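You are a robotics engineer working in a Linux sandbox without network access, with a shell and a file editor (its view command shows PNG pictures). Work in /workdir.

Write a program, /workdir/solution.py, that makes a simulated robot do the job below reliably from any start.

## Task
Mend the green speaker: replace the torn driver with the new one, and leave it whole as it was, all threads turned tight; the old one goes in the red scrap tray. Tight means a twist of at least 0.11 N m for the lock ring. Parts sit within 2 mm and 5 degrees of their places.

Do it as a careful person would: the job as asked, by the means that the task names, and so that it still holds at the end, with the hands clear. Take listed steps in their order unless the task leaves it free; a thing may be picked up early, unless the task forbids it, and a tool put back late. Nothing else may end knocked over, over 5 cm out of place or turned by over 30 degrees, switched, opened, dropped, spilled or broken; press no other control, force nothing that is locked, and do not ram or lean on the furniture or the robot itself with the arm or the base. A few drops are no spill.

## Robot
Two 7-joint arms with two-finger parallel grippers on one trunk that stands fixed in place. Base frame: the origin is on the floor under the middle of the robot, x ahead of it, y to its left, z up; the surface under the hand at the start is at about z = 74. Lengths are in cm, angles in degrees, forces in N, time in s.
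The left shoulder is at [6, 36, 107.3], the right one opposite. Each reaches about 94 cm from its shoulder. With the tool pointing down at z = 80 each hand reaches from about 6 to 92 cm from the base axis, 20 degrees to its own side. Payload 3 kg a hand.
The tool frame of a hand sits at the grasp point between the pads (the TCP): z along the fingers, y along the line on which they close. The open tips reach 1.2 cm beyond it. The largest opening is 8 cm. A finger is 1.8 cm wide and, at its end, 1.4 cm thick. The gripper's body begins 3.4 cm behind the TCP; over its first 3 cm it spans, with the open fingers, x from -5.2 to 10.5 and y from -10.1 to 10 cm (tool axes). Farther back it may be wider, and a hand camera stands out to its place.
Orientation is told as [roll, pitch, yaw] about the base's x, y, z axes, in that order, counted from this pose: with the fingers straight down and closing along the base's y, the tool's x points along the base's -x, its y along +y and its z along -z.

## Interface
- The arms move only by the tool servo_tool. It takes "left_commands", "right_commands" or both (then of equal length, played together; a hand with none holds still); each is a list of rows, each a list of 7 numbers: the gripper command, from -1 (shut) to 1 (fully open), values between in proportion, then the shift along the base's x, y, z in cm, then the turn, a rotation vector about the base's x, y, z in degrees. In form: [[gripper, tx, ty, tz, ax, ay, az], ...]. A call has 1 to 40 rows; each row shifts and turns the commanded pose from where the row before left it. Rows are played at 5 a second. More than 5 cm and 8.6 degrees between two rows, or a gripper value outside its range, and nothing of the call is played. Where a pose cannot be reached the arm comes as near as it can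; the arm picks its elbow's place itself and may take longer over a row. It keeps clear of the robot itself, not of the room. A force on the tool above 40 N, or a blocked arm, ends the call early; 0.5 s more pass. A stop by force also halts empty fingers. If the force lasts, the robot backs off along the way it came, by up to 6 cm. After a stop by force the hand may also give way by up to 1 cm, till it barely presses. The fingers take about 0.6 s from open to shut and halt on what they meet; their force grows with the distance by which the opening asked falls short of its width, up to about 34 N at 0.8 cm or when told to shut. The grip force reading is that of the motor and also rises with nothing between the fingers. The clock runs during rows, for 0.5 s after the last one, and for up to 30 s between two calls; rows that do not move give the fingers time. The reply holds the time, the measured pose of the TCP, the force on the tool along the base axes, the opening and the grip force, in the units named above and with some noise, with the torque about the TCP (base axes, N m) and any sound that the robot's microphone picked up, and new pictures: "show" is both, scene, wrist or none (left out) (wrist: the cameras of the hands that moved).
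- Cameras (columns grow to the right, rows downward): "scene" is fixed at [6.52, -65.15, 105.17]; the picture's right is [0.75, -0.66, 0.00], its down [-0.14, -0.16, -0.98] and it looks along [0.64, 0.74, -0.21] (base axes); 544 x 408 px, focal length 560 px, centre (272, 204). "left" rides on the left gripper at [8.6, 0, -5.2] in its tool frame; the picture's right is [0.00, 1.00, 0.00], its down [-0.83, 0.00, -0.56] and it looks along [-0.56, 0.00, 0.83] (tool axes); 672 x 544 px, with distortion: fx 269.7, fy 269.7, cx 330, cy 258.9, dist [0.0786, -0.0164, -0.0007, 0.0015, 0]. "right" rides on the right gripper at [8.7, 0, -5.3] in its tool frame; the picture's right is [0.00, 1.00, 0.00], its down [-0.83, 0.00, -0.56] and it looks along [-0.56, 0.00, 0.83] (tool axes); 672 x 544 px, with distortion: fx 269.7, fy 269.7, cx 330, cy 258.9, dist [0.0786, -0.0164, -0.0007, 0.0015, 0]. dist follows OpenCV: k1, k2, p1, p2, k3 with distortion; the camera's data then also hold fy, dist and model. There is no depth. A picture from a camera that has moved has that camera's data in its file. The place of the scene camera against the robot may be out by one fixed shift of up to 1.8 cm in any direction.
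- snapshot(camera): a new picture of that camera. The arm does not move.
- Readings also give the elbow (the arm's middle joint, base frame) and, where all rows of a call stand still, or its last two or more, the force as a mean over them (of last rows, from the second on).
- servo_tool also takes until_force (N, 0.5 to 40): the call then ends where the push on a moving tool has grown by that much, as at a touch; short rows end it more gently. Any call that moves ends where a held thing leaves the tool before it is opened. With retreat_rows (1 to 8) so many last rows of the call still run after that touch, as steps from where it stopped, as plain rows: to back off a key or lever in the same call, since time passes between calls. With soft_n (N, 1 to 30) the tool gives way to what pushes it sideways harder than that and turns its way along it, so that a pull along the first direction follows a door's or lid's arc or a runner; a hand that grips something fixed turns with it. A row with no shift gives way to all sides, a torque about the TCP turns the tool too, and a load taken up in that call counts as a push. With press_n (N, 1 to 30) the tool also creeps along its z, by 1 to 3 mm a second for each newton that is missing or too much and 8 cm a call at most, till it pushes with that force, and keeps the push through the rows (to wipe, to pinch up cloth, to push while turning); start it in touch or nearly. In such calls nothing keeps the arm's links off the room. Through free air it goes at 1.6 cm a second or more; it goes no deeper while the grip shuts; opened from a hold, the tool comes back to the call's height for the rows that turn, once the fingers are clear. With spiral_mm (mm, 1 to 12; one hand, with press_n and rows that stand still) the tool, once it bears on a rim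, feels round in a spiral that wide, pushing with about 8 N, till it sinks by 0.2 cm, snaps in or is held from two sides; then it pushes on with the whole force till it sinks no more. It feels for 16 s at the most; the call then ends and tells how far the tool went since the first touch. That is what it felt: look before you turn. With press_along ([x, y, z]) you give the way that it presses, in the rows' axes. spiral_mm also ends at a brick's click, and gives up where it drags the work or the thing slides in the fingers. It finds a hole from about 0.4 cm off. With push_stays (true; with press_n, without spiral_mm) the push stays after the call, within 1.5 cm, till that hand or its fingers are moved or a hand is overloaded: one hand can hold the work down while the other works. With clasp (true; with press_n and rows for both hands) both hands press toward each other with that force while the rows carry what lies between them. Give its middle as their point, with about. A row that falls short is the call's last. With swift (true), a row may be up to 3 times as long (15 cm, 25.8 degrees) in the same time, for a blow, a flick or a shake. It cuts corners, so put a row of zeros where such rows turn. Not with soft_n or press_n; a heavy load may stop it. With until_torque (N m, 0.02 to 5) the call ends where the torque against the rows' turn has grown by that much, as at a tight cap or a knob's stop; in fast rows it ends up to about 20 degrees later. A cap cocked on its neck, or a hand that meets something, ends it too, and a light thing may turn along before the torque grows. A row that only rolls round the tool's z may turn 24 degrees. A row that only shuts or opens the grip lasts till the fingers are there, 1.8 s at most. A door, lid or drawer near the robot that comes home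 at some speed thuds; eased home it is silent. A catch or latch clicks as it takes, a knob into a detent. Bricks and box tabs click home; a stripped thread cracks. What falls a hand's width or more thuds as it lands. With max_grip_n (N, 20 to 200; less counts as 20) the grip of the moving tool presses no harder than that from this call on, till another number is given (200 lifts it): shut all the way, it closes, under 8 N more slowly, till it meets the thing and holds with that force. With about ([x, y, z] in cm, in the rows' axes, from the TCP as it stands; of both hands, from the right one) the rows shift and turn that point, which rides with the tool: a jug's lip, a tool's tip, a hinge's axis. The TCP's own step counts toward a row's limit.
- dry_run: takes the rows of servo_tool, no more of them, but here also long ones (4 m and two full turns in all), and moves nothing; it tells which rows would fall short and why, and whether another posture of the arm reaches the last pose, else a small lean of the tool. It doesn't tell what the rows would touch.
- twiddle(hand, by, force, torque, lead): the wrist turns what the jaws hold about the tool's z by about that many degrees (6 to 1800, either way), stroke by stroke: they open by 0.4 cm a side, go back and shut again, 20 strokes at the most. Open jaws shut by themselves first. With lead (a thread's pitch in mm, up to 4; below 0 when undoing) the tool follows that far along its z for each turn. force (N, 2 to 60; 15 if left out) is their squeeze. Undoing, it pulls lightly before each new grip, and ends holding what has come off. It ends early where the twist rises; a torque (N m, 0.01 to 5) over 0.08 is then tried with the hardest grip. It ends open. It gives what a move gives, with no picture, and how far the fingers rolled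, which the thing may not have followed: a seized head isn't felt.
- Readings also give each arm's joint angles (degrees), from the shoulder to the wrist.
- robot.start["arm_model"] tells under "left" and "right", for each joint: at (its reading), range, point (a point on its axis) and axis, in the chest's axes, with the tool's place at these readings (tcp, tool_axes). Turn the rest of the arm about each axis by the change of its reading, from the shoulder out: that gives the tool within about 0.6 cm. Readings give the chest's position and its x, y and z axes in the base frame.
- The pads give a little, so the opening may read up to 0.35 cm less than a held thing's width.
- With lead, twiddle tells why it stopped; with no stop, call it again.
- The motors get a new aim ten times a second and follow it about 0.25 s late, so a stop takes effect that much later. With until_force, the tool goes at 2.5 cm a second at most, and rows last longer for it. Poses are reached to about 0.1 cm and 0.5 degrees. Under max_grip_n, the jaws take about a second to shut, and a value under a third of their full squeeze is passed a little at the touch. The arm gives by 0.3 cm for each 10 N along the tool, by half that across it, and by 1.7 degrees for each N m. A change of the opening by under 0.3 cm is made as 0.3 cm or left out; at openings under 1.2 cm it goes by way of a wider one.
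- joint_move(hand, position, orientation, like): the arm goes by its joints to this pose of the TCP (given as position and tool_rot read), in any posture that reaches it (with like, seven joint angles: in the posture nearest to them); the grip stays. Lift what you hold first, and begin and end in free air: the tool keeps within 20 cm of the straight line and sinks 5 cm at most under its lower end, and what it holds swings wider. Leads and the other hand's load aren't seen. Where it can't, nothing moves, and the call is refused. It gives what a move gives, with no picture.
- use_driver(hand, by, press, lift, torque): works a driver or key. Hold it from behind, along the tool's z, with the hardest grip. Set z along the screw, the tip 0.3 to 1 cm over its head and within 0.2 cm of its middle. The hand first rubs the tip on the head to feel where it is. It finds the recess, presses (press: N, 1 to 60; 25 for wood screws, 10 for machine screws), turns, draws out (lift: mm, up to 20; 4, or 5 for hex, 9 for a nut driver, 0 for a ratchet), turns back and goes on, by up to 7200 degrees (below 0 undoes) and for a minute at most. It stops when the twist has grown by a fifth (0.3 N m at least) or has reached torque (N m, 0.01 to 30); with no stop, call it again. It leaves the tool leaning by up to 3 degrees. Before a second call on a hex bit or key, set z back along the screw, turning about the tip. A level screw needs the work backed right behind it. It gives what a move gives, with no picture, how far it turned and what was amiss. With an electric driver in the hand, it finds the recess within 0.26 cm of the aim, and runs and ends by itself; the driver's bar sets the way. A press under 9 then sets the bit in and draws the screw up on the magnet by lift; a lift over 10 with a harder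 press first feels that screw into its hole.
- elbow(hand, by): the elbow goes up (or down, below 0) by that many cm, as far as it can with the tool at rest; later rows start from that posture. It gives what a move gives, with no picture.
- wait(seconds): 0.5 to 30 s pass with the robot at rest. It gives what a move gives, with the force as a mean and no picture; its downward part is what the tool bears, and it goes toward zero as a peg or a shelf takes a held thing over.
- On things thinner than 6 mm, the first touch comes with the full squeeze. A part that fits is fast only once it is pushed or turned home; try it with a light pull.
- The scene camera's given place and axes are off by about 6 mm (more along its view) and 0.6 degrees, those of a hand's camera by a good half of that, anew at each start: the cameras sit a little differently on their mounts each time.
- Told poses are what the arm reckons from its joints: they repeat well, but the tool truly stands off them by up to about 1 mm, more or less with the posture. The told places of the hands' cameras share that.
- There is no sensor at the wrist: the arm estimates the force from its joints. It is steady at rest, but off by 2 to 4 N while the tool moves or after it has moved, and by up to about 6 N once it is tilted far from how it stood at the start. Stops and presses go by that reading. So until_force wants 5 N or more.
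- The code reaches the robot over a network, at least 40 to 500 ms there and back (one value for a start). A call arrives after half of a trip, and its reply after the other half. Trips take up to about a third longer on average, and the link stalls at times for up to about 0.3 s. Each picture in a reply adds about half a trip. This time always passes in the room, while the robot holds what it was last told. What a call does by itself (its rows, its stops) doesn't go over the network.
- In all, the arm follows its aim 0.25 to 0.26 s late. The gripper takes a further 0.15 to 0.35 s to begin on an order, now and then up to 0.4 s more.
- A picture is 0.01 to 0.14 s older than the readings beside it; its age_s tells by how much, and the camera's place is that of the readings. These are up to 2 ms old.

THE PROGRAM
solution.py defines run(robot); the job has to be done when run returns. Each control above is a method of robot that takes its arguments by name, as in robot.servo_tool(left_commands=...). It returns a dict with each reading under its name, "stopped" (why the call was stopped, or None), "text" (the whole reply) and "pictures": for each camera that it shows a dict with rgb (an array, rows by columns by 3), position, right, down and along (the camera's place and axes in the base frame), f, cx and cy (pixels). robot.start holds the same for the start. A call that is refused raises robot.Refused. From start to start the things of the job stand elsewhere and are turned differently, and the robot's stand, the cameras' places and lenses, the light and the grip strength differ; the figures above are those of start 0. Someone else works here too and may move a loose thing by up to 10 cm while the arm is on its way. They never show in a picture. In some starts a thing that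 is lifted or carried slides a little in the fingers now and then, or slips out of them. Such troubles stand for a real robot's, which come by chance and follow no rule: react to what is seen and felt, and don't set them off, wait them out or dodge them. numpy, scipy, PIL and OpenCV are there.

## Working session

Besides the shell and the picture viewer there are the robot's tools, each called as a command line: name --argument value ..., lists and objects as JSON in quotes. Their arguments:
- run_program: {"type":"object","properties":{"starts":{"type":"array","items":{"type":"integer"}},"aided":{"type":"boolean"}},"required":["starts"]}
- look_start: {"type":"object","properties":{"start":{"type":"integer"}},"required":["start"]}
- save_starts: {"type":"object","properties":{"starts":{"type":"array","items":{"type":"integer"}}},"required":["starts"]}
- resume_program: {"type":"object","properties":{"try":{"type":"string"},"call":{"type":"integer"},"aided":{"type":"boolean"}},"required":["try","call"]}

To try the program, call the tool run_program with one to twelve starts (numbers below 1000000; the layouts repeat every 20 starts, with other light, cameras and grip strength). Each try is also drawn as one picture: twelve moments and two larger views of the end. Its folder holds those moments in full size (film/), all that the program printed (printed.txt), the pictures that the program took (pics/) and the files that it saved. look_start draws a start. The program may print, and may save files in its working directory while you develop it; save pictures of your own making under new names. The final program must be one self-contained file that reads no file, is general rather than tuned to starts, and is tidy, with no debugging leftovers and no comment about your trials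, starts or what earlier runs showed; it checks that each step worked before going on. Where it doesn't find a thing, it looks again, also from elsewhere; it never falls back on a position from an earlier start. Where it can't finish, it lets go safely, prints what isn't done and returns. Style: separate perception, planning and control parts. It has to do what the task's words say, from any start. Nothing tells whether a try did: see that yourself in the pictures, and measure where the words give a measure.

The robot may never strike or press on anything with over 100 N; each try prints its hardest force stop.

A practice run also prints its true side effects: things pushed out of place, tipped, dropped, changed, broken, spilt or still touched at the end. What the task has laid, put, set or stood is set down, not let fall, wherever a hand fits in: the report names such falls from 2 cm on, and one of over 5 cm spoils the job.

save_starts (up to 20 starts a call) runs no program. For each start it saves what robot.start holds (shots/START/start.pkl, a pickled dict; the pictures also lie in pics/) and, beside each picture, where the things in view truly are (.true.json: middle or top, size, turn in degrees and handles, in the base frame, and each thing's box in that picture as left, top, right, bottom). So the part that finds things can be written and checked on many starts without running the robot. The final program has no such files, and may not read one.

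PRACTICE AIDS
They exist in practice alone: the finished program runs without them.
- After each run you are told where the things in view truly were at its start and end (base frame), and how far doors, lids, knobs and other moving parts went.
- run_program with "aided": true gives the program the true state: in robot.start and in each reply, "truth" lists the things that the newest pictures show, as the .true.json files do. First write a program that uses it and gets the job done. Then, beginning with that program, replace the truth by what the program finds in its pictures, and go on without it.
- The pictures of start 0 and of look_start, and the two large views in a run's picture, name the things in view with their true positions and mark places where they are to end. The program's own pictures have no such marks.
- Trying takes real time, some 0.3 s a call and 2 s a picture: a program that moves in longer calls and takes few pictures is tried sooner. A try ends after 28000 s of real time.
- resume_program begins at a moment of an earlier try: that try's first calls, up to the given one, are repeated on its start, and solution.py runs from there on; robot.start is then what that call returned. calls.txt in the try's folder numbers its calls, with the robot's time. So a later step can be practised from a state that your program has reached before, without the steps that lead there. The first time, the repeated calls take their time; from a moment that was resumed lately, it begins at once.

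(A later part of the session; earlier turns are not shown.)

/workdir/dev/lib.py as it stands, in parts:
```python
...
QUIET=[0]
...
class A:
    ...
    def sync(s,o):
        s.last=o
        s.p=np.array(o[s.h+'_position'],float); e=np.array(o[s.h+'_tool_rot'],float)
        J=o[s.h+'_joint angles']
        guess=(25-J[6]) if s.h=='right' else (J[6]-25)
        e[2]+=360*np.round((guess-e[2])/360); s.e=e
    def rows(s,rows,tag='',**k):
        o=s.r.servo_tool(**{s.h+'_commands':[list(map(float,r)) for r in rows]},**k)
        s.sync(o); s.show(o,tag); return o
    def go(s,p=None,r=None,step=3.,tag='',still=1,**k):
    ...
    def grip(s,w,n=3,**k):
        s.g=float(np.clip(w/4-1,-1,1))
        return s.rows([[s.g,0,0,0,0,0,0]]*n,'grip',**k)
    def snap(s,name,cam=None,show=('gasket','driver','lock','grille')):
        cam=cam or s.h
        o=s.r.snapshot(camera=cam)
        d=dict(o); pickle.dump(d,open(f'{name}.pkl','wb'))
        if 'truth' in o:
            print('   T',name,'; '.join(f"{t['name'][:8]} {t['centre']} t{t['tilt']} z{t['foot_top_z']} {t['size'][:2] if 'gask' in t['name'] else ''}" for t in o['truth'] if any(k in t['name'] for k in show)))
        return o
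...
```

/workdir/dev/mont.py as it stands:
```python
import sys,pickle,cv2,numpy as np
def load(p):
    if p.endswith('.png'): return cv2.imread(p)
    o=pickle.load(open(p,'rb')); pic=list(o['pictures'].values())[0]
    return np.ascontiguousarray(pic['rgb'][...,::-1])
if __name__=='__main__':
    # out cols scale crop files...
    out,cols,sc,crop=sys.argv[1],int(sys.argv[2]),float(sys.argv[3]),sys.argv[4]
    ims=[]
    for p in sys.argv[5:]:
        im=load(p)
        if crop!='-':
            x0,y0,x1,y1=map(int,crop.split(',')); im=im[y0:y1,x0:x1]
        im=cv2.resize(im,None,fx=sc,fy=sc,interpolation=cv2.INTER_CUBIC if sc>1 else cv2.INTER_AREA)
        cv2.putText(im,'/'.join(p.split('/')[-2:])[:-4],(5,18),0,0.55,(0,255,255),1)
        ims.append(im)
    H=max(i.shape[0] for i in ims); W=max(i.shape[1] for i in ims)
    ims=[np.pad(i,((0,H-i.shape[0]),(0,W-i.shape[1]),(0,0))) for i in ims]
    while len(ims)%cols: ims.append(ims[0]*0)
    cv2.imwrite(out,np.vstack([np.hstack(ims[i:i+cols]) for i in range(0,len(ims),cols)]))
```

```bash
cd /workdir; cat > dev/e8.py <<'E'
def run(robot):
    a=A(robot,'right'); l=A(robot,'left'); l.g=-1
    S=('gasket','torn')
    p0=a.p.copy()
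    for k,(dz,w) in enumerate([(-0.05,3.65),(-0.05,3.5),(-0.05,3.3),(-0.05,3.5)]):
        print('== trial',w)
        a.grip(4.4)
        a.go(p0+[0,0,dz+0.5],step=0.3); a.go(p0+[0,0,dz],step=0.3); 
        a.grip(w); l.snap(f'l{k}',show=S)
        o=a.rows([[a.g,0,0,0.1,0,0,0]]*12+[[a.g,0,0,0,0,0,0]]*2); print('        LF',o['left_force'],o['left_position'])
        o=a.snap(f'p{k}',show=S)
        a.go(p0+[0,0,dz+0.1],step=0.2);o=a.snap(f'q{k}',show=S)
    a.grip(4.6)
    a.go(a.p+[0,0,5]); a.go(a.p+[0,-12,5]); l.sync(a.last)
    l.snap('i0',show=S)
    for i in range(5):
        l.rows([[l.g,0,0,0,0,-7.5,0]]*4+[[l.g,0,0,0,0,0,0]]); print(l.last['left_joint angles']); l.snap(f'i{i+1}',show=S)
E
cat dev/lib.py dev/e8.py > solution.py
```

```text
(no output)
```

resume_program --try "009_start0" --call 89 --aided true

```text
start 0: the program ran to its end; ended at 242 s after 50 calls; force stops 0; side effects: mend torn is still touched; picture: runs/015_start0/film.png
truly, at the start (base frame, cm): new driver middle [56.7, -23.8, 75.3], turned 48.0 degrees; green grille middle [64.5, -8.0, 79.0], turned -90.0 degrees; scrap top [72.5, 9.0, 74.4], turned -90.0 degrees; red plug middle [63.0, 15.6, 74.5], turned -180.0 degrees; red scrap tray middle [72.5, 9.0, 75.5], turned -90.0 degrees; red plug middle [59.0, 16.0, 74.5], turned -180.0 degrees; red plug middle [55.0, 15.2, 74.5], turned -180.0 degrees; red audio lead middle [63.0, 31.0, 74.2]; red audio lead middle [59.0, 31.4, 74.2]; red audio lead middle [55.0, 30.6, 74.2]; leaflet middle [96.9, 3.0, 87.3], turned -100.0 degrees; red plug middle [63.0, 46.4, 74.5], turned 0.0 degrees; red plug middle [59.0, 46.8, 74.5], turned 0.0 degrees; red plug middle [55.0, 46.0, 74.5], turned 0.0 degrees
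truly, at the end (base frame, cm): new driver middle [56.7, -23.8, 75.3], turned 48.0 degrees; orange gasket middle [54.0, -8.0, 91.9], turned -89.0 degrees; lock ring middle [68.6, -24.0, 74.8], turned 89.0 degrees; green grille middle [51.6, -8.0, 75.1], turned -90.0 degrees; torn driver middle [55.3, -8.0, 91.9], turned -89.0 degrees; scrap top [72.5, 9.0, 74.4], turned -90.0 degrees; red plug middle [55.0, 15.2, 74.5], turned -180.0 degrees; red scrap tray middle [72.5, 9.0, 75.5], turned -90.0 degrees; red plug middle [59.0, 16.0, 74.5], turned -180.0 degrees; red plug middle [63.0, 15.6, 74.5], turned -180.0 degrees; leaflet middle [96.9, 3.0, 87.3], turned -100.0 degrees; red audio lead middle [55.0, 30.6, 74.2]; red audio lead middle [59.0, 31.4, 74.2]; red audio lead middle [63.0, 31.0, 74.2]
1] F [-1.7, -1.3, 0.3] w 3.72 8.8
   T l3 orange g [56.1, -7.9, 93.8] t0 z[93.6, 94.0] [3.8, 3.8]; torn dri [56.1, -7.9, 92.5] t0 z[91.2, 93.9] 
 [56.04, -7.92, 95.51] [0.3, 0.2, 0.1] F [0.8, 2.0, 0.5] w 3.46 0.1
      ['stopped in row 6 (right hand): the held thing left the tool; the commanded pose is now the measured one']
        LF [0.4, 1.0, 1.7] [56.04, -8.29, 91.66]
   T p3 orange g [56.0, -8.0, 93.8] t0 z[93.6, 94.0] [3.8, 3.8]; torn dri [56.0, -8.0, 92.5] t0 z[91.2, 93.9] 
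go [56.08, -7.97, 95.16] [0.3, 0.1, 0.1] F [-0.5, 1.0, 2.0] w 3.46 0.1
   T q3 orange g [56.0, -8.0, 93.7] t0 z[93.5, 94.0] [3.8, 3.8]; torn dri [56.0, -8.0, 92.5] t0 z[91.1, 93.8] 
grip [56.09, -8.05, 95.07] [0.5, 0.1, 0.0] F [-0.3, -1.1, 1.4] w 4.52 0.0
go [56.06, -8.0, 100.0] [0.3, 0.2, 0.1] F [0.5, -1.5, -1.7] w 4.56 0.0
go [56.03, -20.02, 105.03] [0.3, 0.1, 0.1] F [0.7, 2.3, -0.6] w 4.56 0.1
   T i0 orange g [56.0, -8.1, 93.8] t1 z[93.5, 94.0] [3.8, 3.8]; torn dri [56.0, -8.0, 92.5] t1 z[91.1, 93.9] 
 [56.0, -8.32, 91.64] [89.6, -59.9, -179.7] F [0.4, 1.0, 1.4] w 2.77 19.6
[7.4, 37.7, 21.9, 113.4, 106.2, 66.5, -185.4]
   T i1 orange g [54.9, -8.0, 93.5] t30 z[92.3, 94.7] [3.8, 3.8]; torn dri [55.6, -8.0, 92.4] t30 z[90.2, 94.5] 
 [55.95, -8.26, 91.67] [90.0, -30.0, -179.8] F [0.0, 0.9, 1.6] w 2.77 19.1
[46.7, 37.1, -21.2, 115.4, 121.9, 85.5, -208.5]
   T i2 orange g [54.1, -8.0, 92.7] t60 z[90.9, 94.5] [3.8, 3.8]; torn dri [55.2, -7.9, 92.1] t60 z[89.8, 94.4] 
 [56.11, -8.29, 91.73] [89.7, -0.4, -180.1] F [-0.2, 0.8, 1.0] w 2.77 20.0
[89.8, 74.2, -67.9, 119.6, 163.7, 112.8, -208.9]
   T i3 orange g [54.0, -8.0, 91.8] t90 z[89.8, 93.7] [3.8, 3.8]; torn dri [55.2, -8.0, 91.7] t90 z[89.8, 93.7] 
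 [56.11, -8.29, 91.73] [89.7, -0.5, -180.1] F [-0.2, 0.7, 1.1] w 2.77 19.2
      ['left hand out of reach, approached as far as the arm can: row 1 (row 1: joint 5, 7 at its end (1 is at the shoulder); short by 0.1 cm and 8.0 degrees)']
[89.8, 74.2, -67.9, 119.6, 163.7, 112.8, -208.9]
   T i4 orange g [54.0, -8.0, 91.8] t90 z[89.8, 93.7] [3.8, 3.8]; torn dri [55.2, -8.0, 91.7] t90 z[89.8, 93.7] 
 [56.11, -8.27, 91.87] [89.3, -0.1, -180.1] F [-0.1, 0.5, 1.0] w 2.77 19.9
      ['left hand out of reach, approached as far as the arm can: row 1 (row 1: joint 5, 7 at its end (1 is at the shoulder); short by 0.1 cm and 7.0 degrees)']
[90.1, 74.2, -68.3, 119.7, 163.4, 112.6, -208.9]
   T i5 orange g [54.0, -8.0, 91.9] t90 z[90.0, 93.8] [3.8, 3.8]; torn dri [55.3, -8.0, 91.9] t90 z[90.0, 93.8]
```

```bash
cd /workdir; cut -c1-200 runs/015_start0/printed.txt | head -40
```

```text
== trial 3.65
grip [56.04, -8.08, 94.95] [0.4, 0.1, -0.1] F [-0.8, -1.1, -1.2] w 4.33 0.1
go [56.05, -7.9, 95.47] [0.4, 0.0, 0.0] F [-0.1, -1.3, -2.4] w 4.37 0.1
go [56.07, -8.0, 94.99] [0.7, 0.0, 0.0] F [0.2, -1.3, 3.7] w 4.33 0.0
grip [56.02, -7.97, 94.92] [0.0, -0.1, 0.0] F [1.2, -0.4, 2.2] w 3.76 4.0
   T l0 orange g [56.0, -8.0, 93.8] t1 z[93.5, 94.1] [3.8, 3.8]; torn dri [56.0, -7.9, 92.5] t1 z[91.1, 93.9] 
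 [56.0, -8.03, 95.49] [0.0, -0.1, 0.0] F [-1.9, 1.2, -0.1] w 3.65 0.1
      ['stopped in row 7 (right hand): the held thing left the tool; the commanded pose is now the measured one']
        LF [0.3, 1.4, 1.4] [56.04, -8.24, 91.69]
   T p0 orange g [56.0, -8.0, 93.8] t2 z[93.5, 94.1] [3.8, 3.8]; torn dri [56.1, -8.0, 92.5] t2 z[91.1, 93.9] 
go [56.06, -7.95, 95.13] [0.1, -0.1, 0.0] F [-0.8, 0.9, 4.5] w 3.65 0.1
   T q0 orange g [56.0, -8.0, 93.8] t1 z[93.5, 94.0] [3.8, 3.8]; torn dri [56.1, -8.0, 92.5] t1 z[91.1, 93.8] 
== trial 3.5
grip [56.04, -8.02, 95.06] [0.1, -0.1, 0.0] F [1.0, -2.1, 3.0] w 4.33 0.0
go [56.04, -7.98, 95.28] [0.0, -0.1, 0.0] F [1.4, -1.7, 0.0] w 4.33 0.0
go [56.08, -7.96, 95.08] [0.2, -0.2, 0.0] F [-0.2, -1.7, 2.2] w 4.33 0.0
grip [56.03, -7.97, 94.96] [-0.1, 0.1, 0.0] F [0.2, -1.9, 3.2] w 3.72 6.6
   T l1 orange g [56.0, -7.9, 93.8] t1 z[93.5, 94.0] [3.8, 3.8]; torn dri [56.1, -7.9, 92.5] t1 z[91.1, 93.8] 
 [56.12, -7.92, 95.54] [-0.1, 0.1, 0.0] F [0.2, 2.5, -3.4] w 3.53 0.0
      ['stopped in row 7 (right hand): the held thing left the tool; the commanded pose is now the measured one']
        LF [0.4, 0.7, 2.2] [56.05, -8.26, 91.68]
   T p1 orange g [56.0, -8.0, 93.8] t0 z[93.6, 94.0] [3.8, 3.8]; torn dri [56.1, -8.0, 92.5] t1 z[91.2, 93.9] 
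go [56.04, -7.98, 95.13] [-0.1, 0.1, 0.0] F [0.1, 0.7, 2.9] w 3.53 0.1
   T q1 orange g [56.0, -8.0, 93.8] t0 z[93.5, 94.0] [3.8, 3.8]; torn dri [56.0, -8.0, 92.4] t1 z[91.1, 93.8] 
== trial 3.3
grip [56.06, -8.04, 95.04] [0.2, 0.1, -0.1] F [-0.4, -1.5, 3.1] w 4.41 0.1
go [56.0, -8.01, 95.3] [-0.1, 0.2, -0.1] F [-0.5, -2.0, 0.0] w 4.41 0.1
go [56.03, -7.96, 95.08] [0.2, 0.0, 0.0] F [-1.4, -2.0, 4.3] w 4.41 0.1
grip [56.01, -7.99, 94.97] [0.0, 0.3, 0.1] F [0.9, 1.1, 3.1] w 3.69 16.6
   T l2 orange g [56.0, -8.0, 93.8] t1 z[93.5, 94.0] [3.8, 3.8]; torn dri [56.1, -7.9, 92.5] t0 z[91.1, 93.8] 
 [55.99, -7.9, 95.6] [0.0, 0.3, 0.1] F [-1.0, -0.6, 0.4] w 3.19 0.1
      ['stopped in row 7 (right hand): the held thing left the tool; the commanded pose is now the measured one']
        LF [0.3, -0.5, 0.8] [56.02, -8.26, 91.66]
   T p2 orange g [56.0, -8.0, 93.9] t2 z[93.6, 94.2] [3.8, 3.8]; torn dri [56.0, -8.0, 92.5] t1 z[91.2, 93.9] 
go [56.1, -7.93, 95.11] [0.0, 0.3, 0.1] F [0.7, 0.3, 4.2] w 3.19 0.0
   T q2 orange g [56.1, -8.0, 93.7] t0 z[93.5, 93.9] [3.8, 3.8]; torn dri [56.1, -8.0, 92.4] t0 z[91.1, 93.8] 
== trial 3.5
grip [56.06, -8.05, 95.04] [0.2, 0.2, 0.0] F [0.5, -1.1, 1.3] w 4.37 0.0
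go [55.98, -8.01, 95.23] [0.0, 0.4, 0.0] F [-0.7, -2.5, -1.7] w 4.37 0.1
go [56.08, -7.96, 95.11] [0.3, 0.2, 0.1] F [-1.3, -2.3, 1.6] w 4.37 0.1
```

```bash
cd /workdir; cat > dev/e8.py <<'E'
def run(robot):
    a=A(robot,'right'); l=A(robot,'left'); l.g=-1
    S=('gasket','torn')
    a.grip(4.4)
    a.go(a.p+[0,0,5]); a.go(a.p+[0,-17,8]); l.sync(a.last)
    l.snap('i0',show=S)
    for i in range(6):
        l.rows([[l.g,0,0,0,0,7.5,0]]*4+[[l.g,0,0,0,0,0,0]]); print(l.last['left_joint angles']); l.snap(f'i{i+1}',show=S)
E
cat dev/lib.py dev/e8.py > solution.py
```

```text
(no output)
```

resume_program --try "009_start0" --call 89 --aided true

```text
start 0: the program ran to its end; ended at 205 s after 16 calls; force stops 0; side effects: mend torn is still touched; picture: runs/016_start0/film.png
truly, at the start (base frame, cm): new driver middle [56.7, -23.8, 75.3], turned 48.0 degrees; green grille middle [64.5, -8.0, 79.0], turned -90.0 degrees; scrap top [72.5, 9.0, 74.4], turned -90.0 degrees; red plug middle [63.0, 15.6, 74.5], turned -180.0 degrees; red scrap tray middle [72.5, 9.0, 75.5], turned -90.0 degrees; red plug middle [59.0, 16.0, 74.5], turned -180.0 degrees; red plug middle [55.0, 15.2, 74.5], turned -180.0 degrees; red audio lead middle [63.0, 31.0, 74.2]; red audio lead middle [59.0, 31.4, 74.2]; red audio lead middle [55.0, 30.6, 74.2]; leaflet middle [96.9, 3.0, 87.3], turned -100.0 degrees; red plug middle [63.0, 46.4, 74.5], turned 0.0 degrees; red plug middle [59.0, 46.8, 74.5], turned 0.0 degrees; red plug middle [55.0, 46.0, 74.5], turned 0.0 degrees
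truly, at the end (base frame, cm): new driver middle [56.7, -23.8, 75.3], turned 48.0 degrees; orange gasket middle [56.1, -7.9, 89.5], turned -90.0 degrees; lock ring middle [68.6, -24.0, 74.8], turned 89.0 degrees; green grille middle [51.6, -8.0, 75.1], turned -90.0 degrees; torn driver middle [56.1, -7.9, 90.8], turned -90.0 degrees; red plug middle [55.0, 15.2, 74.5], turned -180.0 degrees; red scrap tray middle [72.5, 9.0, 75.5], turned -90.0 degrees; red plug middle [59.0, 16.0, 74.5], turned -180.0 degrees; red plug middle [63.0, 15.6, 74.5], turned -180.0 degrees; red audio lead middle [55.0, 30.6, 74.2]; leaflet middle [96.9, 3.0, 87.3], turned -100.0 degrees; red audio lead middle [59.0, 31.4, 74.2]; red audio lead middle [63.0, 31.0, 74.2]
grip [56.04, -8.08, 94.95] [0.4, 0.1, -0.1] F [-0.7, -1.1, -1.2] w 4.33 0.1
go [55.99, -7.97, 100.0] [0.3, 0.1, 0.0] F [0.2, 1.3, -1.7] w 4.37 0.0
go [55.98, -25.03, 108.02] [0.4, 0.1, 0.0] F [-0.5, 1.4, -1.8] w 4.37 0.1
   T i0 orange g [56.0, -8.0, 93.8] t1 z[93.6, 94.0] [3.8, 3.8]; torn dri [56.1, -8.0, 92.5] t1 z[91.2, 93.9] 
 [56.06, -8.24, 91.69] [-89.6, -59.8, -0.5] F [-0.4, -0.1, 0.8] w 2.77 20.2
[4.5, 38.5, 25.1, 113.2, 104.7, 65.0, -125.3]
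   T i1 orange g [57.1, -8.0, 93.5] t30 z[92.4, 94.7] [3.8, 3.8]; torn dri [56.5, -8.0, 92.4] t30 z[90.3, 94.5] 
 [56.06, -8.24, 91.62] [-89.8, -29.7, -0.1] F [0.2, 1.2, 1.3] w 2.77 20.2
[3.1, 39.0, 26.7, 113.1, 104.1, 64.2, -95.6]
   T i2 orange g [57.9, -8.0, 92.8] t60 z[91.0, 94.5] [3.8, 3.8]; torn dri [56.8, -8.0, 92.1] t60 z[89.8, 94.4] 
 [56.05, -8.26, 91.7] [-90.1, 0.1, 0.0] F [0.5, 0.1, 1.9] w 2.77 20.0
[1.6, 39.5, 28.4, 113.2, 103.7, 63.5, -66.1]
   T i3 orange g [58.2, -8.0, 91.8] t90 z[89.9, 93.7] [3.8, 3.8]; torn dri [56.9, -8.0, 91.7] t90 z[89.8, 93.6] 
 [56.07, -8.22, 91.65] [-89.8, 30.1, 0.2] F [-0.5, 0.1, 1.6] w 2.77 20.1
[0.2, 39.9, 29.9, 113.1, 103.0, 62.4, -36.1]
   T i4 orange g [57.9, -7.9, 90.6] t120 z[88.9, 92.4] [3.8, 3.8]; torn dri [56.8, -7.9, 91.3] t120 z[88.9, 93.6] 
 [56.04, -8.28, 91.69] [-90.3, 60.0, -0.5] F [0.2, 0.0, 1.6] w 2.77 20.1
[-1.1, 40.6, 31.4, 112.9, 102.0, 62.0, -6.3]
   T i5 orange g [57.1, -8.0, 89.9] t149 z[88.7, 91.0] [3.8, 3.8]; torn dri [56.4, -8.0, 91.0] t149 z[88.9, 93.1] 
 [56.04, -8.25, 91.63] [127.8, 89.8, -142.4] F [0.4, 0.8, 2.3] w 2.77 20.2
[-2.3, 41.2, 32.8, 112.9, 101.5, 61.2, 23.6]
   T i6 orange g [56.1, -7.9, 89.5] t180 z[89.3, 89.8] [3.8, 3.8]; torn dri [56.1, -7.9, 90.8] t180 z[89.5, 92.2]
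```

```bash
cd /workdir; ls runs/010_start0/*.pkl runs/009_start0/*.pkl | tr '\n' ' '; python3 dev/mont.py view/m1.png 2 3 230,300,430,460 runs/009_start0/l4.pkl runs/010_start0/l1.pkl runs/016_start0/i0.pkl runs/009_start0/r4.pkl
```

```text
runs/009_start0/k0.pkl runs/009_start0/l1.pkl runs/009_start0/l2.pkl runs/009_start0/l3.pkl runs/009_start0/l4.pkl runs/009_start0/p0.pkl runs/009_start0/p1.pkl runs/009_start0/p2.pkl runs/009_start0/p3.pkl runs/009_start0/p4.pkl runs/009_start0/p5.pkl runs/009_start0/p6.pkl runs/009_start0/p7.pkl runs/009_start0/pz.pkl runs/009_start0/r4.pkl runs/009_start0/sc.pkl runs/010_start0/l0.pkl runs/010_start0/l1.pkl runs/010_start0/l2.pkl runs/010_start0/p0_1.pkl runs/010_start0/p2_1.pkl 
```

View /workdir/view/m1.png

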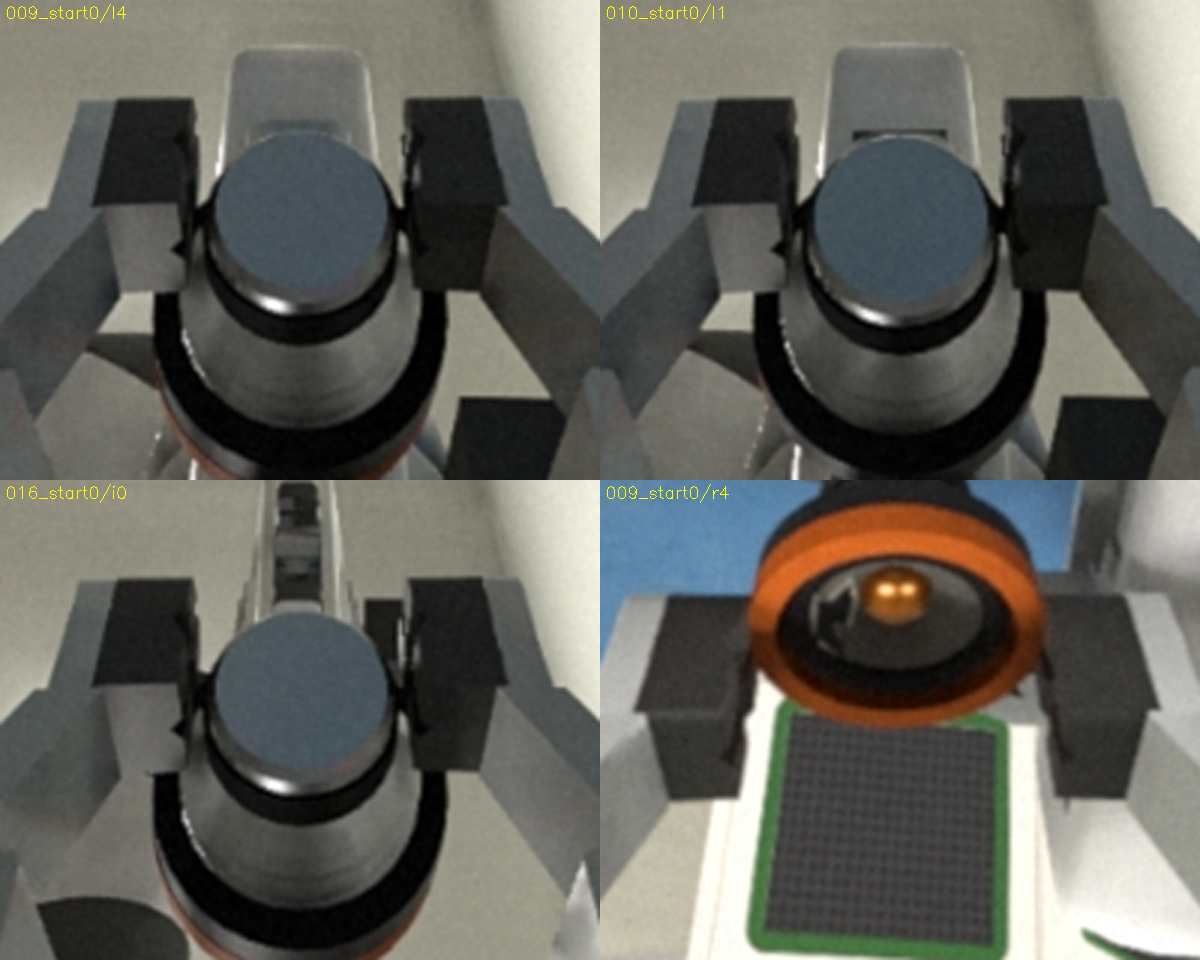

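```bash
cd /workdir; cat > dev/e9.py <<'E'
def run(robot):
    a=A(robot,'right'); a.g=5.5/4-1
    g=np.array([64.5,-8,79])
    S=('gasket','torn')
    a.go(a.p+[0,0,1.5]); a.grip(1.8)
    a.go([g[0],g[1]+1.55,81.0],[0,0,0])
    a.rows([[a.g,0,0,-0.1,0,0,0]]*10,until_force=5)
    a.snap('w0',show=S)
    a.go(a.p+[0,0,0.1])
    a.grip(0); a.snap('w1',show=S)
    piv=np.array([g[0],g[1]-0.2,a.p[2]-1.2])
    for i in range(7):
        o=a.rows([[a.g,0,0,0,1.5,0,0]]*2+[[a.g,0,0,0,0,0,0]]*2,about=list(map(float,piv-a.p))); 
        o=a.snap(f'k{i+1}',show=S)
    a.go(a.p+[0,0,1.5],step=0.3);  o=a.snap(f'ky',show=S)
E
cat dev/lib.py dev/e9.py > solution.py
```

```text
(no output)
```

resume_program --try "005_start0" --call 71 --aided true

```text
start 0: the program ran to its end; ended at 186 s after 24 calls; force stops 0; side effects: none; picture: runs/017_start0/film.png
truly, at the start (base frame, cm): new driver middle [56.7, -23.8, 75.3], turned 48.0 degrees; green grille middle [64.5, -8.0, 79.0], turned -90.0 degrees; scrap top [72.5, 9.0, 74.4], turned -90.0 degrees; red plug middle [63.0, 15.6, 74.5], turned -180.0 degrees; red scrap tray middle [72.5, 9.0, 75.5], turned -90.0 degrees; red plug middle [59.0, 16.0, 74.5], turned -180.0 degrees; red plug middle [55.0, 15.2, 74.5], turned -180.0 degrees; red audio lead middle [63.0, 31.0, 74.2]; red audio lead middle [59.0, 31.4, 74.2]; red audio lead middle [55.0, 30.6, 74.2]; leaflet middle [96.9, 3.0, 87.3], turned -100.0 degrees; red plug middle [63.0, 46.4, 74.5], turned 0.0 degrees; red plug middle [59.0, 46.8, 74.5], turned 0.0 degrees; red plug middle [55.0, 46.0, 74.5], turned 0.0 degrees
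truly, at the end (base frame, cm): new driver middle [56.7, -23.8, 75.3], turned 48.0 degrees; orange gasket middle [64.5, -7.9, 79.3], turned -80.0 degrees; lock ring middle [68.6, -24.0, 74.8], turned 89.0 degrees; green grille middle [51.6, -8.0, 75.1], turned -90.0 degrees; torn driver middle [64.5, -7.9, 77.9], turned -85.0 degrees; scrap top [72.5, 9.0, 74.4], turned -90.0 degrees; red scrap tray middle [72.5, 9.0, 75.5], turned -90.0 degrees; red plug middle [63.0, 15.6, 74.5], turned -180.0 degrees; red plug middle [59.0, 16.0, 74.5], turned -180.0 degrees; red plug middle [55.0, 15.2, 74.5], turned -180.0 degrees; red audio lead middle [63.0, 31.0, 74.2]; red audio lead middle [59.0, 31.4, 74.2]; leaflet middle [96.9, 3.0, 87.3], turned -100.0 degrees; red audio lead middle [55.0, 30.6, 74.2]; red plug middle [63.0, 46.4, 74.5], turned 0.0 degrees; red plug middle [59.0, 46.8, 74.5], turned 0.0 degrees
go [64.5, -7.94, 81.88] [-0.3, 0.0, 0.0] F [0.1, 0.8, -1.2] w 5.55 0.0
grip [64.49, -7.93, 81.88] [-0.4, 0.0, 0.0] F [0.0, 0.7, -1.1] w 1.82 0.0
go [64.54, -6.5, 81.02] [0.3, 0.1, 0.0] F [0.8, -1.0, -0.3] w 1.82 0.2
 [64.62, -6.48, 80.44] [0.3, 0.1, 0.0] F [-0.5, -1.4, -2.1] w 1.82 0.0
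      ["stopped in row 10 (right hand): the force on the tool changed by as much as was asked; the commanded pose now lies on the row's line, as far along as the tool got"]
   T w0 orange g [64.5, -8.0, 79.2] t0 z[79.0, 79.4] [3.8, 3.8]; torn dri [64.5, -8.0, 77.9] t0 z[76.6, 79.2] 
go [64.54, -6.55, 80.55] [0.4, 0.1, 0.0] F [1.1, 1.1, -0.2] w 1.82 0.0
grip [64.51, -6.51, 80.53] [0.4, 0.1, 0.0] F [2.4, 1.3, -0.1] w 0.46 34.3
   T w1 orange g [64.6, -8.1, 79.3] t1 z[79.0, 79.6] [3.8, 3.8]; torn dri [64.5, -8.0, 78.0] t1 z[76.6, 79.4] 
 [64.55, -6.53, 80.61] [3.1, 0.0, 0.0] F [-0.2, 0.3, -1.9] w 0.46 34.0
   T k1 orange g [64.6, -8.1, 79.3] t3 z[79.0, 79.7] [3.8, 3.8]; torn dri [64.6, -7.9, 78.0] t3 z[76.6, 79.4] 
 [64.56, -6.66, 80.74] [6.1, 0.1, 0.0] F [-0.4, 0.3, 0.2] w 0.46 34.6
   T k2 orange g [64.6, -8.1, 79.4] t6 z[79.0, 79.8] [3.8, 3.8]; torn dri [64.5, -7.9, 78.1] t4 z[76.6, 79.6] 
 [64.54, -6.72, 80.86] [8.8, 0.0, 0.0] F [2.2, 0.5, 2.1] w 0.46 34.0
   T k3 orange g [64.6, -8.1, 79.4] t8 z[79.0, 79.9] [3.8, 3.8]; torn dri [64.5, -7.9, 78.1] t6 z[76.6, 79.7] 
 [64.55, -6.8, 80.93] [12.1, -0.2, 0.0] F [0.3, 0.0, -0.7] w 0.46 33.8
   T k4 orange g [64.6, -8.1, 79.5] t9 z[79.0, 80.0] [3.8, 3.8]; torn dri [64.6, -7.9, 78.1] t7 z[76.6, 79.7] 
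 [64.52, -6.84, 80.94] [15.1, 0.0, 0.0] F [-0.1, 0.9, 0.1] w 0.46 34.1
   T k5 orange g [64.6, -8.1, 79.5] t9 z[79.0, 80.0] [3.8, 3.8]; torn dri [64.5, -8.0, 77.9] t0 z[76.6, 79.3] 
 [64.57, -6.97, 81.09] [18.1, 0.1, 0.0] F [-1.8, 0.5, -0.5] w 0.46 33.5
   T k6 orange g [64.6, -8.1, 79.6] t12 z[79.0, 80.2] [3.8, 3.8]; torn dri [64.5, -7.9, 77.9] t0 z[76.6, 79.3] 
 [64.52, -7.07, 81.0] [21.1, -0.1, 0.0] F [1.0, 1.7, -0.4] w 0.0 23.9
      ['stopped in row 4 (right hand): the held thing left the tool; the commanded pose is now the measured one']
   T k7 orange g [64.5, -7.9, 79.3] t2 z[79.0, 79.6] [3.8, 3.8]; torn dri [64.5, -7.9, 77.9] t0 z[76.6, 79.2] 
go [64.54, -7.04, 82.48] [21.1, -0.1, 0.1] F [0.0, -0.2, -1.7] w 0.0 24.1
   T ky orange g [64.5, -7.9, 79.3] t2 z[79.0, 79.6] [3.8, 3.8]; torn dri [64.5, -7.9, 77.9] t0 z[76.6, 79.2]
```

```bash
cd /workdir; cat > dev/e9.py <<'E'
def run(robot):
    a=A(robot,'right'); a.g=5.5/4-1
    g=np.array([64.5,-8,79])
    S=('gasket','torn')
    QUIET[0]=1
    for k,(dz,ang) in enumerate([(0.0,12),(0.0,12),(0.1,12)]):
        print('== trial',dz,ang)
        QUIET[0]=1
        a.go([g[0],g[1]+1.7,81.5],[0,0,0]); a.grip(1.6)
        a.go([g[0],g[1]+1.7,81.0],[0,0,0])
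        a.rows([[a.g,0,0,-0.1,0,0,0]]*10,until_force=5)
        QUIET[0]=0
        if dz: a.go(a.p+[0,0,dz])
        a.grip(0); a.snap('w1',show=S)
        piv=np.array([g[0],g[1],a.p[2]-1.2])
        for i in range(ang//3):
            o=a.rows([[a.g,0,0,0,1.5,0,0]]*2+[[a.g,0,0,0,0,0,0]]*2,about=list(map(float,piv-a.p))); 
            o=a.snap(f'k{i+1}',show=S)
        a.go(a.p+[0,0,1.5],step=0.3);  o=a.snap(f'ky{k}',show=S)
        a.go([g[0],g[1]+1.7,82],[0,0,0]);  o=a.snap(f'kz{k}',show=S)
        a.go([g[0],g[1]+1.7,80.6],step=0.3); a.grip(1.6); a.go(a.p+[0,0,1.5]); o=a.snap(f'kp{k}',show=S)
        QUIET[0]=1
        a.grip(2.4)
        for yaw in (0,90):
            a.go([g[0],g[1],81.2],[0,0,yaw]); a.rows([[a.g,0,0,-0.1,0,0,0]]*12,until_force=10); a.go(a.p+[0,0,1]); o=a.snap(f'kq',show=S)
E
cat dev/lib.py dev/e9.py > solution.py
python3 - <<'E'
import json,glob,pickle,numpy as np
for s in range(20):
    T={}
    for f in glob.glob(f'/workdir/shots/{s}/pics/*.true.json'):
        d=json.load(open(f)); L=d if isinstance(d,list) else d.get('things',d)
        for t in L: T[t['name']]=t
    o=pickle.load(open(f'/workdir/shots/{s}/start.pkl','rb'))
    g=np.array(T['green grille']['centre'][:2]); n=np.array(T['new driver']['centre'][:2]) if 'new driver' in T else g*np.nan; tr=g+[8,17]
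    R=np.array([6,-36]);L=np.array([6,36])
    print(s,g,np.round(n-g,1),'R',[round(np.linalg.norm(p-R)) if p[0]==p[0] else -1 for p in (g,n,tr)],'L',[round(np.linalg.norm(p-L)) if p[0]==p[0] else -1 for p in (g,n,tr)],o['chest position'],o['left_position'],o['right_position'])
E
```

```text
0 [64.5 -8. ] [ -7.8 -15.8] R [65, 52, 80] L [73, 78, 72] [0.0, 0.01, 107.3] [66.66, 14.86, 101.92] [44.55, -27.4, 102.26]
1 [54.5  2. ] [  2.7 -13.6] R [62, 57, 79] L [59, 70, 59] [-0.01, -0.02, 107.28] [47.07, 22.25, 100.76] [53.53, -15.3, 100.14]
2 [64.5  2. ] [ -6.  -16.8] R [70, 57, 86] L [68, 73, 69] [0.01, 0.01, 107.3] [59.81, 33.84, 108.77] [56.3, -15.87, 104.93]
3 [69.5 -8. ] [  9.1 -10.4] R [69, 75, 84] L [77, 91, 76] [-0.0, -0.0, 107.31] [62.75, 17.7, 106.73] [51.46, -25.85, 104.18]
4 [ 54.5 -13. ] [  1.5 -17.1] R [54, 50, 69] L [69, 83, 65] [-0.01, 0.0, 107.31] [40.94, 3.49, 107.51] [52.03, -30.58, 104.75]
5 [59.5 -8. ] [  1.6 -16. ] R [60, 56, 76] L [69, 81, 67] [0.01, 0.01, 107.3] [60.04, 22.73, 103.8] [53.52, -37.48, 107.02]
6 [59.5  7. ] [  3.9 -16.2] R [69, 63, 86] L [61, 73, 63] [0.01, 0.0, 107.3] [51.39, 27.81, 105.56] [60.56, -22.78, 100.32]
7 [64.5 -3. ] [11.3  2.9] R [67, 78, 83] L [70, 79, 70] [0.0, 0.01, 107.28] [56.12, 24.41, 106.32] [52.61, -21.17, 100.53]
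8 [69.5 -3. ] [ 9.2 -8.8] R [72, 77, 87] L [75, 87, 75] [0.0, -0.0, 107.31] [66.14, 21.05, 109.12] [56.58, -21.94, 106.06]
9 [64.5 -8. ] [ -3.4 -10.7] R [65, 58, 80] L [73, 78, 72] [-0.01, 0.0, 107.31] [65.57, 23.74, 100.89] [48.98, -25.35, 107.05]
10 [64.5 -3. ] [ -8.7 -13.4] R [67, 54, 83] L [70, 72, 70] [-0.0, -0.01, 107.3] [52.23, 14.71, 100.14] [52.09, -27.98, 101.17]
11 [ 64.5 -13. ] [ -0.8 -11.8] R [63, 59, 78] L [76, 84, 74] [-0.0, -0.01, 107.32] [59.74, 15.91, 109.72] [44.81, -31.08, 110.71]
12 [ 74.5 -13. ] [7.9 1.2] R [72, 80, 86] L [84, 90, 83] [-0.0, -0.0, 107.31] [49.5, 14.54, 99.9] [51.54, -23.66, 103.94]
13 [64.5 -8. ] [ 12.6 -12.4] R [65, 73, 80] L [73, 91, 72] [-0.01, 0.0, 107.3] [59.18, 21.16, 106.9] [49.91, -33.93, 101.85]
14 [74.5 -3. ] [10.3  0. ] R [76, 85, 91] L [79, 88, 80] [0.01, -0.0, 107.3] [51.75, 16.9, 101.04] [52.46, -20.07, 106.6]
15 [54.5  2. ] [ -3.1 -14.7] R [62, 51, 79] L [59, 67, 59] [0.0, 0.0, 107.28] [62.46, 22.79, 105.86] [60.96, -18.24, 100.93]
16 [64.5  2. ] [10.7 -0.1] R [70, 79, 86] L [68, 77, 69] [-0.01, -0.01, 107.3] [51.75, 31.61, 106.47] [64.9, -21.59, 110.69]
17 [69.5 -3. ] [-11.   -4.4] R [72, 60, 87] L [75, 68, 75] [0.0, -0.01, 107.3] [47.41, 21.18, 104.18] [59.91, -22.35, 103.62]
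18 [59.5 -3. ] [10.8  0.2] R [63, 72, 79] L [66, 75, 65] [-0.01, -0.01, 107.31] [63.08, 21.65, 102.13] [55.52, -20.45, 109.72]
19 [ 64.5 -13. ] [-9.7 -3.9] R [63, 52, 78] L [76, 72, 74] [-0.0, 0.02, 107.28] [47.99, 7.38, 100.44] [61.13, -32.28, 109.92]
```

resume_program --try "005_start0" --call 71 --aided true

```text
start 0: the program ran to its end; ended at 284 s after 94 calls; force stops 0; side effects: none; picture: runs/018_start0/film.png
truly, at the start (base frame, cm): new driver middle [56.7, -23.8, 75.3], turned 48.0 degrees; green grille middle [64.5, -8.0, 79.0], turned -90.0 degrees; scrap top [72.5, 9.0, 74.4], turned -90.0 degrees; red plug middle [63.0, 15.6, 74.5], turned -180.0 degrees; red scrap tray middle [72.5, 9.0, 75.5], turned -90.0 degrees; red plug middle [59.0, 16.0, 74.5], turned -180.0 degrees; red plug middle [55.0, 15.2, 74.5], turned -180.0 degrees; red audio lead middle [63.0, 31.0, 74.2]; red audio lead middle [59.0, 31.4, 74.2]; red audio lead middle [55.0, 30.6, 74.2]; leaflet middle [96.9, 3.0, 87.3], turned -100.0 degrees; red plug middle [63.0, 46.4, 74.5], turned 0.0 degrees; red plug middle [59.0, 46.8, 74.5], turned 0.0 degrees; red plug middle [55.0, 46.0, 74.5], turned 0.0 degrees
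truly, at the end (base frame, cm): new driver middle [56.7, -23.8, 75.3], turned 48.0 degrees; orange gasket middle [64.5, -7.9, 79.2], turned -98.0 degrees; lock ring middle [68.6, -24.0, 74.8], turned 89.0 degrees; green grille middle [51.6, -8.0, 75.1], turned -90.0 degrees; torn driver middle [64.6, -8.0, 77.9], turned -97.0 degrees; scrap top [72.5, 9.0, 74.4], turned -90.0 degrees; red scrap tray middle [72.5, 9.0, 75.5], turned -90.0 degrees; red plug middle [63.0, 15.6, 74.5], turned -180.0 degrees; red plug middle [59.0, 16.0, 74.5], turned -180.0 degrees; red plug middle [55.0, 15.2, 74.5], turned -180.0 degrees; red audio lead middle [63.0, 31.0, 74.2]; red audio lead middle [59.0, 31.4, 74.2]; red audio lead middle [55.0, 30.6, 74.2]; leaflet middle [96.9, 3.0, 87.3], turned -100.0 degrees; red plug middle [63.0, 46.4, 74.5], turned 0.0 degrees; red plug middle [59.0, 46.8, 74.5], turned 0.0 degrees
changed by as much as was asked; the commanded pose now lies on the row's line, as far along as the tool got"]
go [64.45, -6.38, 80.53] [-0.2, 0.3, -0.1] F [-0.1, -0.6, -0.3] w 1.6 0.0
grip [64.47, -6.39, 80.59] [-0.2, 0.2, -0.1] F [-1.4, 1.5, 1.8] w 0.0 26.6
   T w1 orange g [64.4, -8.0, 79.2] t0 z[79.0, 79.4] [3.8, 3.8]; torn dri [64.5, -8.0, 77.9] t0 z[76.6, 79.3] 
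 [64.52, -6.43, 80.6] [2.6, -0.1, -0.1] F [0.5, 3.2, 1.0] w 0.0 27.0
   T k1 orange g [64.5, -8.0, 79.2] t0 z[79.0, 79.4] [3.8, 3.8]; torn dri [64.5, -8.0, 77.9] t0 z[76.6, 79.3] 
 [64.52, -6.51, 80.72] [5.6, -0.1, -0.2] F [1.1, 2.3, -1.5] w 0.0 26.4
   T k2 orange g [64.5, -8.0, 79.2] t0 z[79.0, 79.4] [3.8, 3.8]; torn dri [64.5, -8.0, 77.9] t0 z[76.6, 79.2] 
 [64.52, -6.59, 80.81] [8.7, 0.1, -0.1] F [0.8, 1.4, -0.7] w 0.0 26.5
   T k3 orange g [64.5, -8.0, 79.2] t0 z[79.0, 79.4] [3.8, 3.8]; torn dri [64.5, -8.0, 77.9] t0 z[76.6, 79.2] 
 [64.52, -6.63, 80.82] [11.8, -0.1, -0.1] F [0.8, 1.0, 0.3] w 0.0 26.7
   T k4 orange g [64.5, -8.0, 79.2] t0 z[79.0, 79.4] [3.8, 3.8]; torn dri [64.5, -8.0, 77.9] t0 z[76.6, 79.2] 
go [64.48, -6.62, 82.27] [11.8, -0.1, -0.1] F [0.7, 0.4, 0.9] w 0.0 26.6
   T ky2 orange g [64.5, -8.0, 79.2] t0 z[79.0, 79.4] [3.8, 3.8]; torn dri [64.5, -8.0, 77.9] t0 z[76.6, 79.2] 
go [64.56, -6.27, 82.08] [-0.3, 0.3, 0.2] F [-1.5, 1.6, -1.5] w 0.0 26.6
   T kz2 orange g [64.5, -8.0, 79.2] t0 z[79.0, 79.4] [3.8, 3.8]; torn dri [64.5, -8.0, 77.9] t0 z[76.6, 79.2] 
go [64.5, -6.33, 80.6] [-0.3, 0.2, 0.1] F [-1.3, 1.8, 0.3] w 0.0 26.5
grip [64.49, -6.33, 80.6] [-0.3, 0.2, 0.2] F [-1.3, 1.8, -0.1] w 1.6 0.0
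go [64.45, -6.36, 82.05] [-0.3, 0.2, 0.1] F [-0.9, 0.7, -1.0] w 1.6 0.1
   T kp2 orange g [64.5, -8.0, 79.2] t0 z[79.0, 79.4] [3.8, 3.8]; torn dri [64.5, -8.0, 77.9] t0 z[76.6, 79.2] 
 [64.53, -7.97, 80.61] [0.1, -0.1, 0.1] F [-1.0, 1.1, 3.2] w 2.39 0.0
      ["stopped in row 11 (right hand): the force on the tool changed by as much as was asked; the commanded pose now lies on the row's line, as far along as the tool got"]
   T kq orange g [64.5, -7.9, 79.2] t0 z[79.0, 79.4] [3.8, 3.8]; torn dri [64.5, -8.0, 77.9] t0 z[76.6, 79.2] 
 [64.54, -8.02, 80.6] [0.1, 0.1, 89.7] F [0.4, 1.5, -0.3] w 2.39 0.2
      ["stopped in row 12 (right hand): the force on the tool changed by as much as was asked; the commanded pose now lies on the row's line, as far along as the tool got"]
   T kq orange g [64.5, -7.9, 79.2] t0 z[79.0, 79.4] [3.8, 3.8]; torn dri [64.6, -8.0, 77.9] t0 z[76.6, 79.2]
```

```bash
cd /workdir; grep -v "stopped in row" runs/018_start0/printed.txt | cut -c1-170 | head -56
```

```text
== trial 0.0 12
 [64.5, -6.3, 80.43] [0.0, -0.3, 0.0] F [-0.7, 0.3, 0.5] w 1.63 0.1
grip [64.51, -6.29, 80.44] [0.0, -0.3, 0.0] F [-0.6, 0.3, 0.5] w 0.46 33.7
   T w1 orange g [64.5, -7.9, 79.2] t0 z[79.0, 79.4] [3.8, 3.8]; torn dri [64.5, -7.9, 77.9] t0 z[76.6, 79.3] 
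 [64.49, -6.36, 80.53] [3.0, -0.2, 0.1] F [0.8, 0.7, 0.6] w 0.46 34.3
   T k1 orange g [64.5, -7.9, 79.3] t2 z[79.0, 79.5] [3.8, 3.8]; torn dri [64.5, -7.9, 78.0] t1 z[76.6, 79.3] 
 [64.5, -6.41, 80.65] [5.8, 0.1, 0.0] F [1.0, 0.6, -0.9] w 0.46 34.0
   T k2 orange g [64.5, -7.9, 79.3] t3 z[79.0, 79.7] [3.8, 3.8]; torn dri [64.5, -7.9, 78.0] t2 z[76.6, 79.4] 
 [64.54, -6.58, 80.74] [8.6, -0.1, 0.1] F [-0.9, 0.2, 1.1] w 0.46 34.6
   T k3 orange g [64.6, -8.0, 79.4] t5 z[79.0, 79.7] [3.8, 3.8]; torn dri [64.5, -8.0, 78.0] t3 z[76.6, 79.4] 
 [64.51, -6.57, 80.8] [11.7, 0.1, 0.1] F [1.5, 1.6, 1.0] w 0.46 34.0
   T k4 orange g [64.5, -7.9, 79.4] t6 z[79.0, 79.8] [3.8, 3.8]; torn dri [64.5, -8.0, 77.9] t0 z[76.6, 79.3] 
go [64.52, -6.59, 82.22] [11.7, 0.1, 0.1] F [0.4, 0.4, -3.1] w 0.46 33.7
   T ky0 orange g [64.5, -7.9, 80.8] t7 z[80.4, 81.3] [3.8, 3.8]; torn dri [64.5, -8.0, 77.9] t0 z[76.6, 79.2] 
go [64.46, -6.27, 82.08] [0.3, -0.2, 0.0] F [-1.2, 0.3, -1.1] w 0.46 33.9
   T kz0 orange g [64.5, -7.9, 80.9] t4 z[80.6, 81.3] [3.8, 3.8]; torn dri [64.5, -8.0, 77.9] t0 z[76.6, 79.2] 
go [64.51, -6.39, 80.57] [0.3, -0.2, 0.0] F [0.8, 1.6, 0.1] w 0.46 34.2
grip [64.6, -6.37, 80.52] [0.3, -0.2, 0.0] F [-0.9, 2.8, -0.7] w 1.63 0.0
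go [64.56, -6.39, 81.98] [0.3, -0.2, 0.0] F [-1.0, 1.2, -0.9] w 1.63 0.1
   T kp0 orange g [64.5, -8.0, 79.2] t0 z[79.0, 79.4] [3.8, 3.8]; torn dri [64.5, -7.9, 77.9] t0 z[76.6, 79.2] 
 [64.44, -7.96, 80.6] [-0.1, 0.1, 0.0] F [0.4, 0.4, -0.2] w 2.43 0.0
   T kq orange g [64.5, -8.0, 79.2] t0 z[79.0, 79.4] [3.8, 3.8]; torn dri [64.5, -7.9, 77.9] t0 z[76.6, 79.2] 
 [64.69, -7.97, 80.6] [-0.1, -0.1, 89.8] F [0.5, -0.5, 0.3] w 2.43 0.1
   T kq orange g [64.5, -7.9, 79.2] t0 z[79.0, 79.4] [3.8, 3.8]; torn dri [64.5, -7.9, 77.9] t0 z[76.6, 79.2] 
== trial 0.0 12
 [64.53, -6.29, 80.44] [0.2, 0.2, 0.0] F [0.8, 0.2, -0.5] w 1.63 0.1
grip [64.54, -6.31, 80.46] [0.2, 0.2, 0.0] F [-0.4, 0.6, 0.0] w 0.46 33.7
   T w1 orange g [64.5, -7.9, 79.2] t0 z[79.0, 79.4] [3.8, 3.8]; torn dri [64.5, -7.9, 77.9] t0 z[76.6, 79.3] 
 [64.55, -6.39, 80.58] [3.2, 0.0, 0.0] F [-1.3, -0.1, 0.0] w 0.42 33.8
   T k1 orange g [64.5, -7.9, 79.3] t2 z[79.0, 79.6] [3.8, 3.8]; torn dri [64.5, -7.9, 78.0] t2 z[76.6, 79.4] 
 [64.51, -6.44, 80.65] [6.2, 0.1, 0.1] F [-0.6, 0.2, 1.2] w 0.42 33.6
   T k2 orange g [64.5, -7.9, 79.3] t3 z[79.0, 79.6] [3.8, 3.8]; torn dri [64.5, -7.9, 78.0] t2 z[76.6, 79.4] 
 [64.49, -6.53, 80.7] [9.1, -0.1, 0.1] F [-0.7, 0.2, 0.6] w 0.42 34.4
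   T k3 orange g [64.5, -7.9, 79.3] t4 z[79.0, 79.7] [3.8, 3.8]; torn dri [64.5, -8.0, 78.0] t1 z[76.6, 79.3] 
 [64.5, -6.6, 80.77] [12.2, 0.1, 0.1] F [1.3, 0.3, 1.0] w 0.0 23.7
   T k4 orange g [64.5, -7.9, 79.2] t0 z[79.0, 79.4] [3.8, 3.8]; torn dri [64.5, -8.0, 77.9] t0 z[76.6, 79.2] 
go [64.48, -6.61, 82.26] [12.1, 0.1, 0.1] F [-1.8, -1.6, -2.4] w 0.0 24.1
   T ky1 orange g [64.5, -7.9, 79.2] t0 z[79.0, 79.4] [3.8, 3.8]; torn dri [64.5, -8.0, 77.9] t0 z[76.6, 79.2] 
go [64.5, -6.3, 81.98] [-0.1, 0.1, 0.1] F [0.9, 1.0, 0.0] w 0.0 23.6
   T kz1 orange g [64.5, -7.9, 79.2] t0 z[79.0, 79.4] [3.8, 3.8]; torn dri [64.5, -8.0, 77.9] t0 z[76.6, 79.2] 
go [64.5, -6.27, 80.61] [-0.1, 0.1, 0.1] F [-0.9, 1.3, 1.1] w 0.0 23.7
grip [64.49, -6.27, 80.6] [-0.1, 0.1, 0.1] F [-0.8, 1.3, 1.1] w 1.6 0.1
go [64.52, -6.3, 82.08] [-0.1, 0.1, 0.1] F [-1.9, 0.8, -1.5] w 1.6 0.1
   T kp1 orange g [64.5, -7.9, 79.2] t0 z[79.0, 79.4] [3.8, 3.8]; torn dri [64.5, -8.0, 77.9] t0 z[76.6, 79.2] 
 [64.57, -7.97, 80.62] [0.2, -0.2, 0.0] F [1.2, 1.6, 0.7] w 2.39 0.3
   T kq orange g [64.5, -7.9, 79.2] t0 z[79.0, 79.4] [3.8, 3.8]; torn dri [64.5, -8.0, 77.9] t0 z[76.6, 79.2] 
 [64.49, -7.94, 80.59] [0.0, 0.1, 90.0] F [1.1, 0.3, -0.6] w 2.39 0.0
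   T kq orange g [64.6, -7.9, 79.2] t0 z[79.0, 79.4] [3.8, 3.8]; torn dri [64.6, -8.0, 77.9] t0 z[76.6, 79.2] 
== trial 0.1 12
 [64.55, -6.33, 80.43] [-0.2, 0.2, -0.1] F [-0.2, -0.4, -1.0] w 1.6 0.1
go [64.45, -6.38, 80.53] [-0.2, 0.3, -0.1] F [-0.1, -0.6, -0.3] w 1.6 0.0
grip [64.47, -6.39, 80.59] [-0.2, 0.2, -0.1] F [-1.4, 1.5, 1.8] w 0.0 26.6
   T w1 orange g [64.4, -8.0, 79.2] t0 z[79.0, 79.4] [3.8, 3.8]; torn dri [64.5, -8.0, 77.9] t0 z[76.6, 79.3] 
 [64.52, -6.43, 80.6] [2.6, -0.1, -0.1] F [0.5, 3.2, 1.0] w 0.0 27.0
   T k1 orange g [64.5, -8.0, 79.2] t0 z[79.0, 79.4] [3.8, 3.8]; torn dri [64.5, -8.0, 77.9] t0 z[76.6, 79.3] 
 [64.52, -6.51, 80.72] [5.6, -0.1, -0.2] F [1.1, 2.3, -1.5] w 0.0 26.4
```

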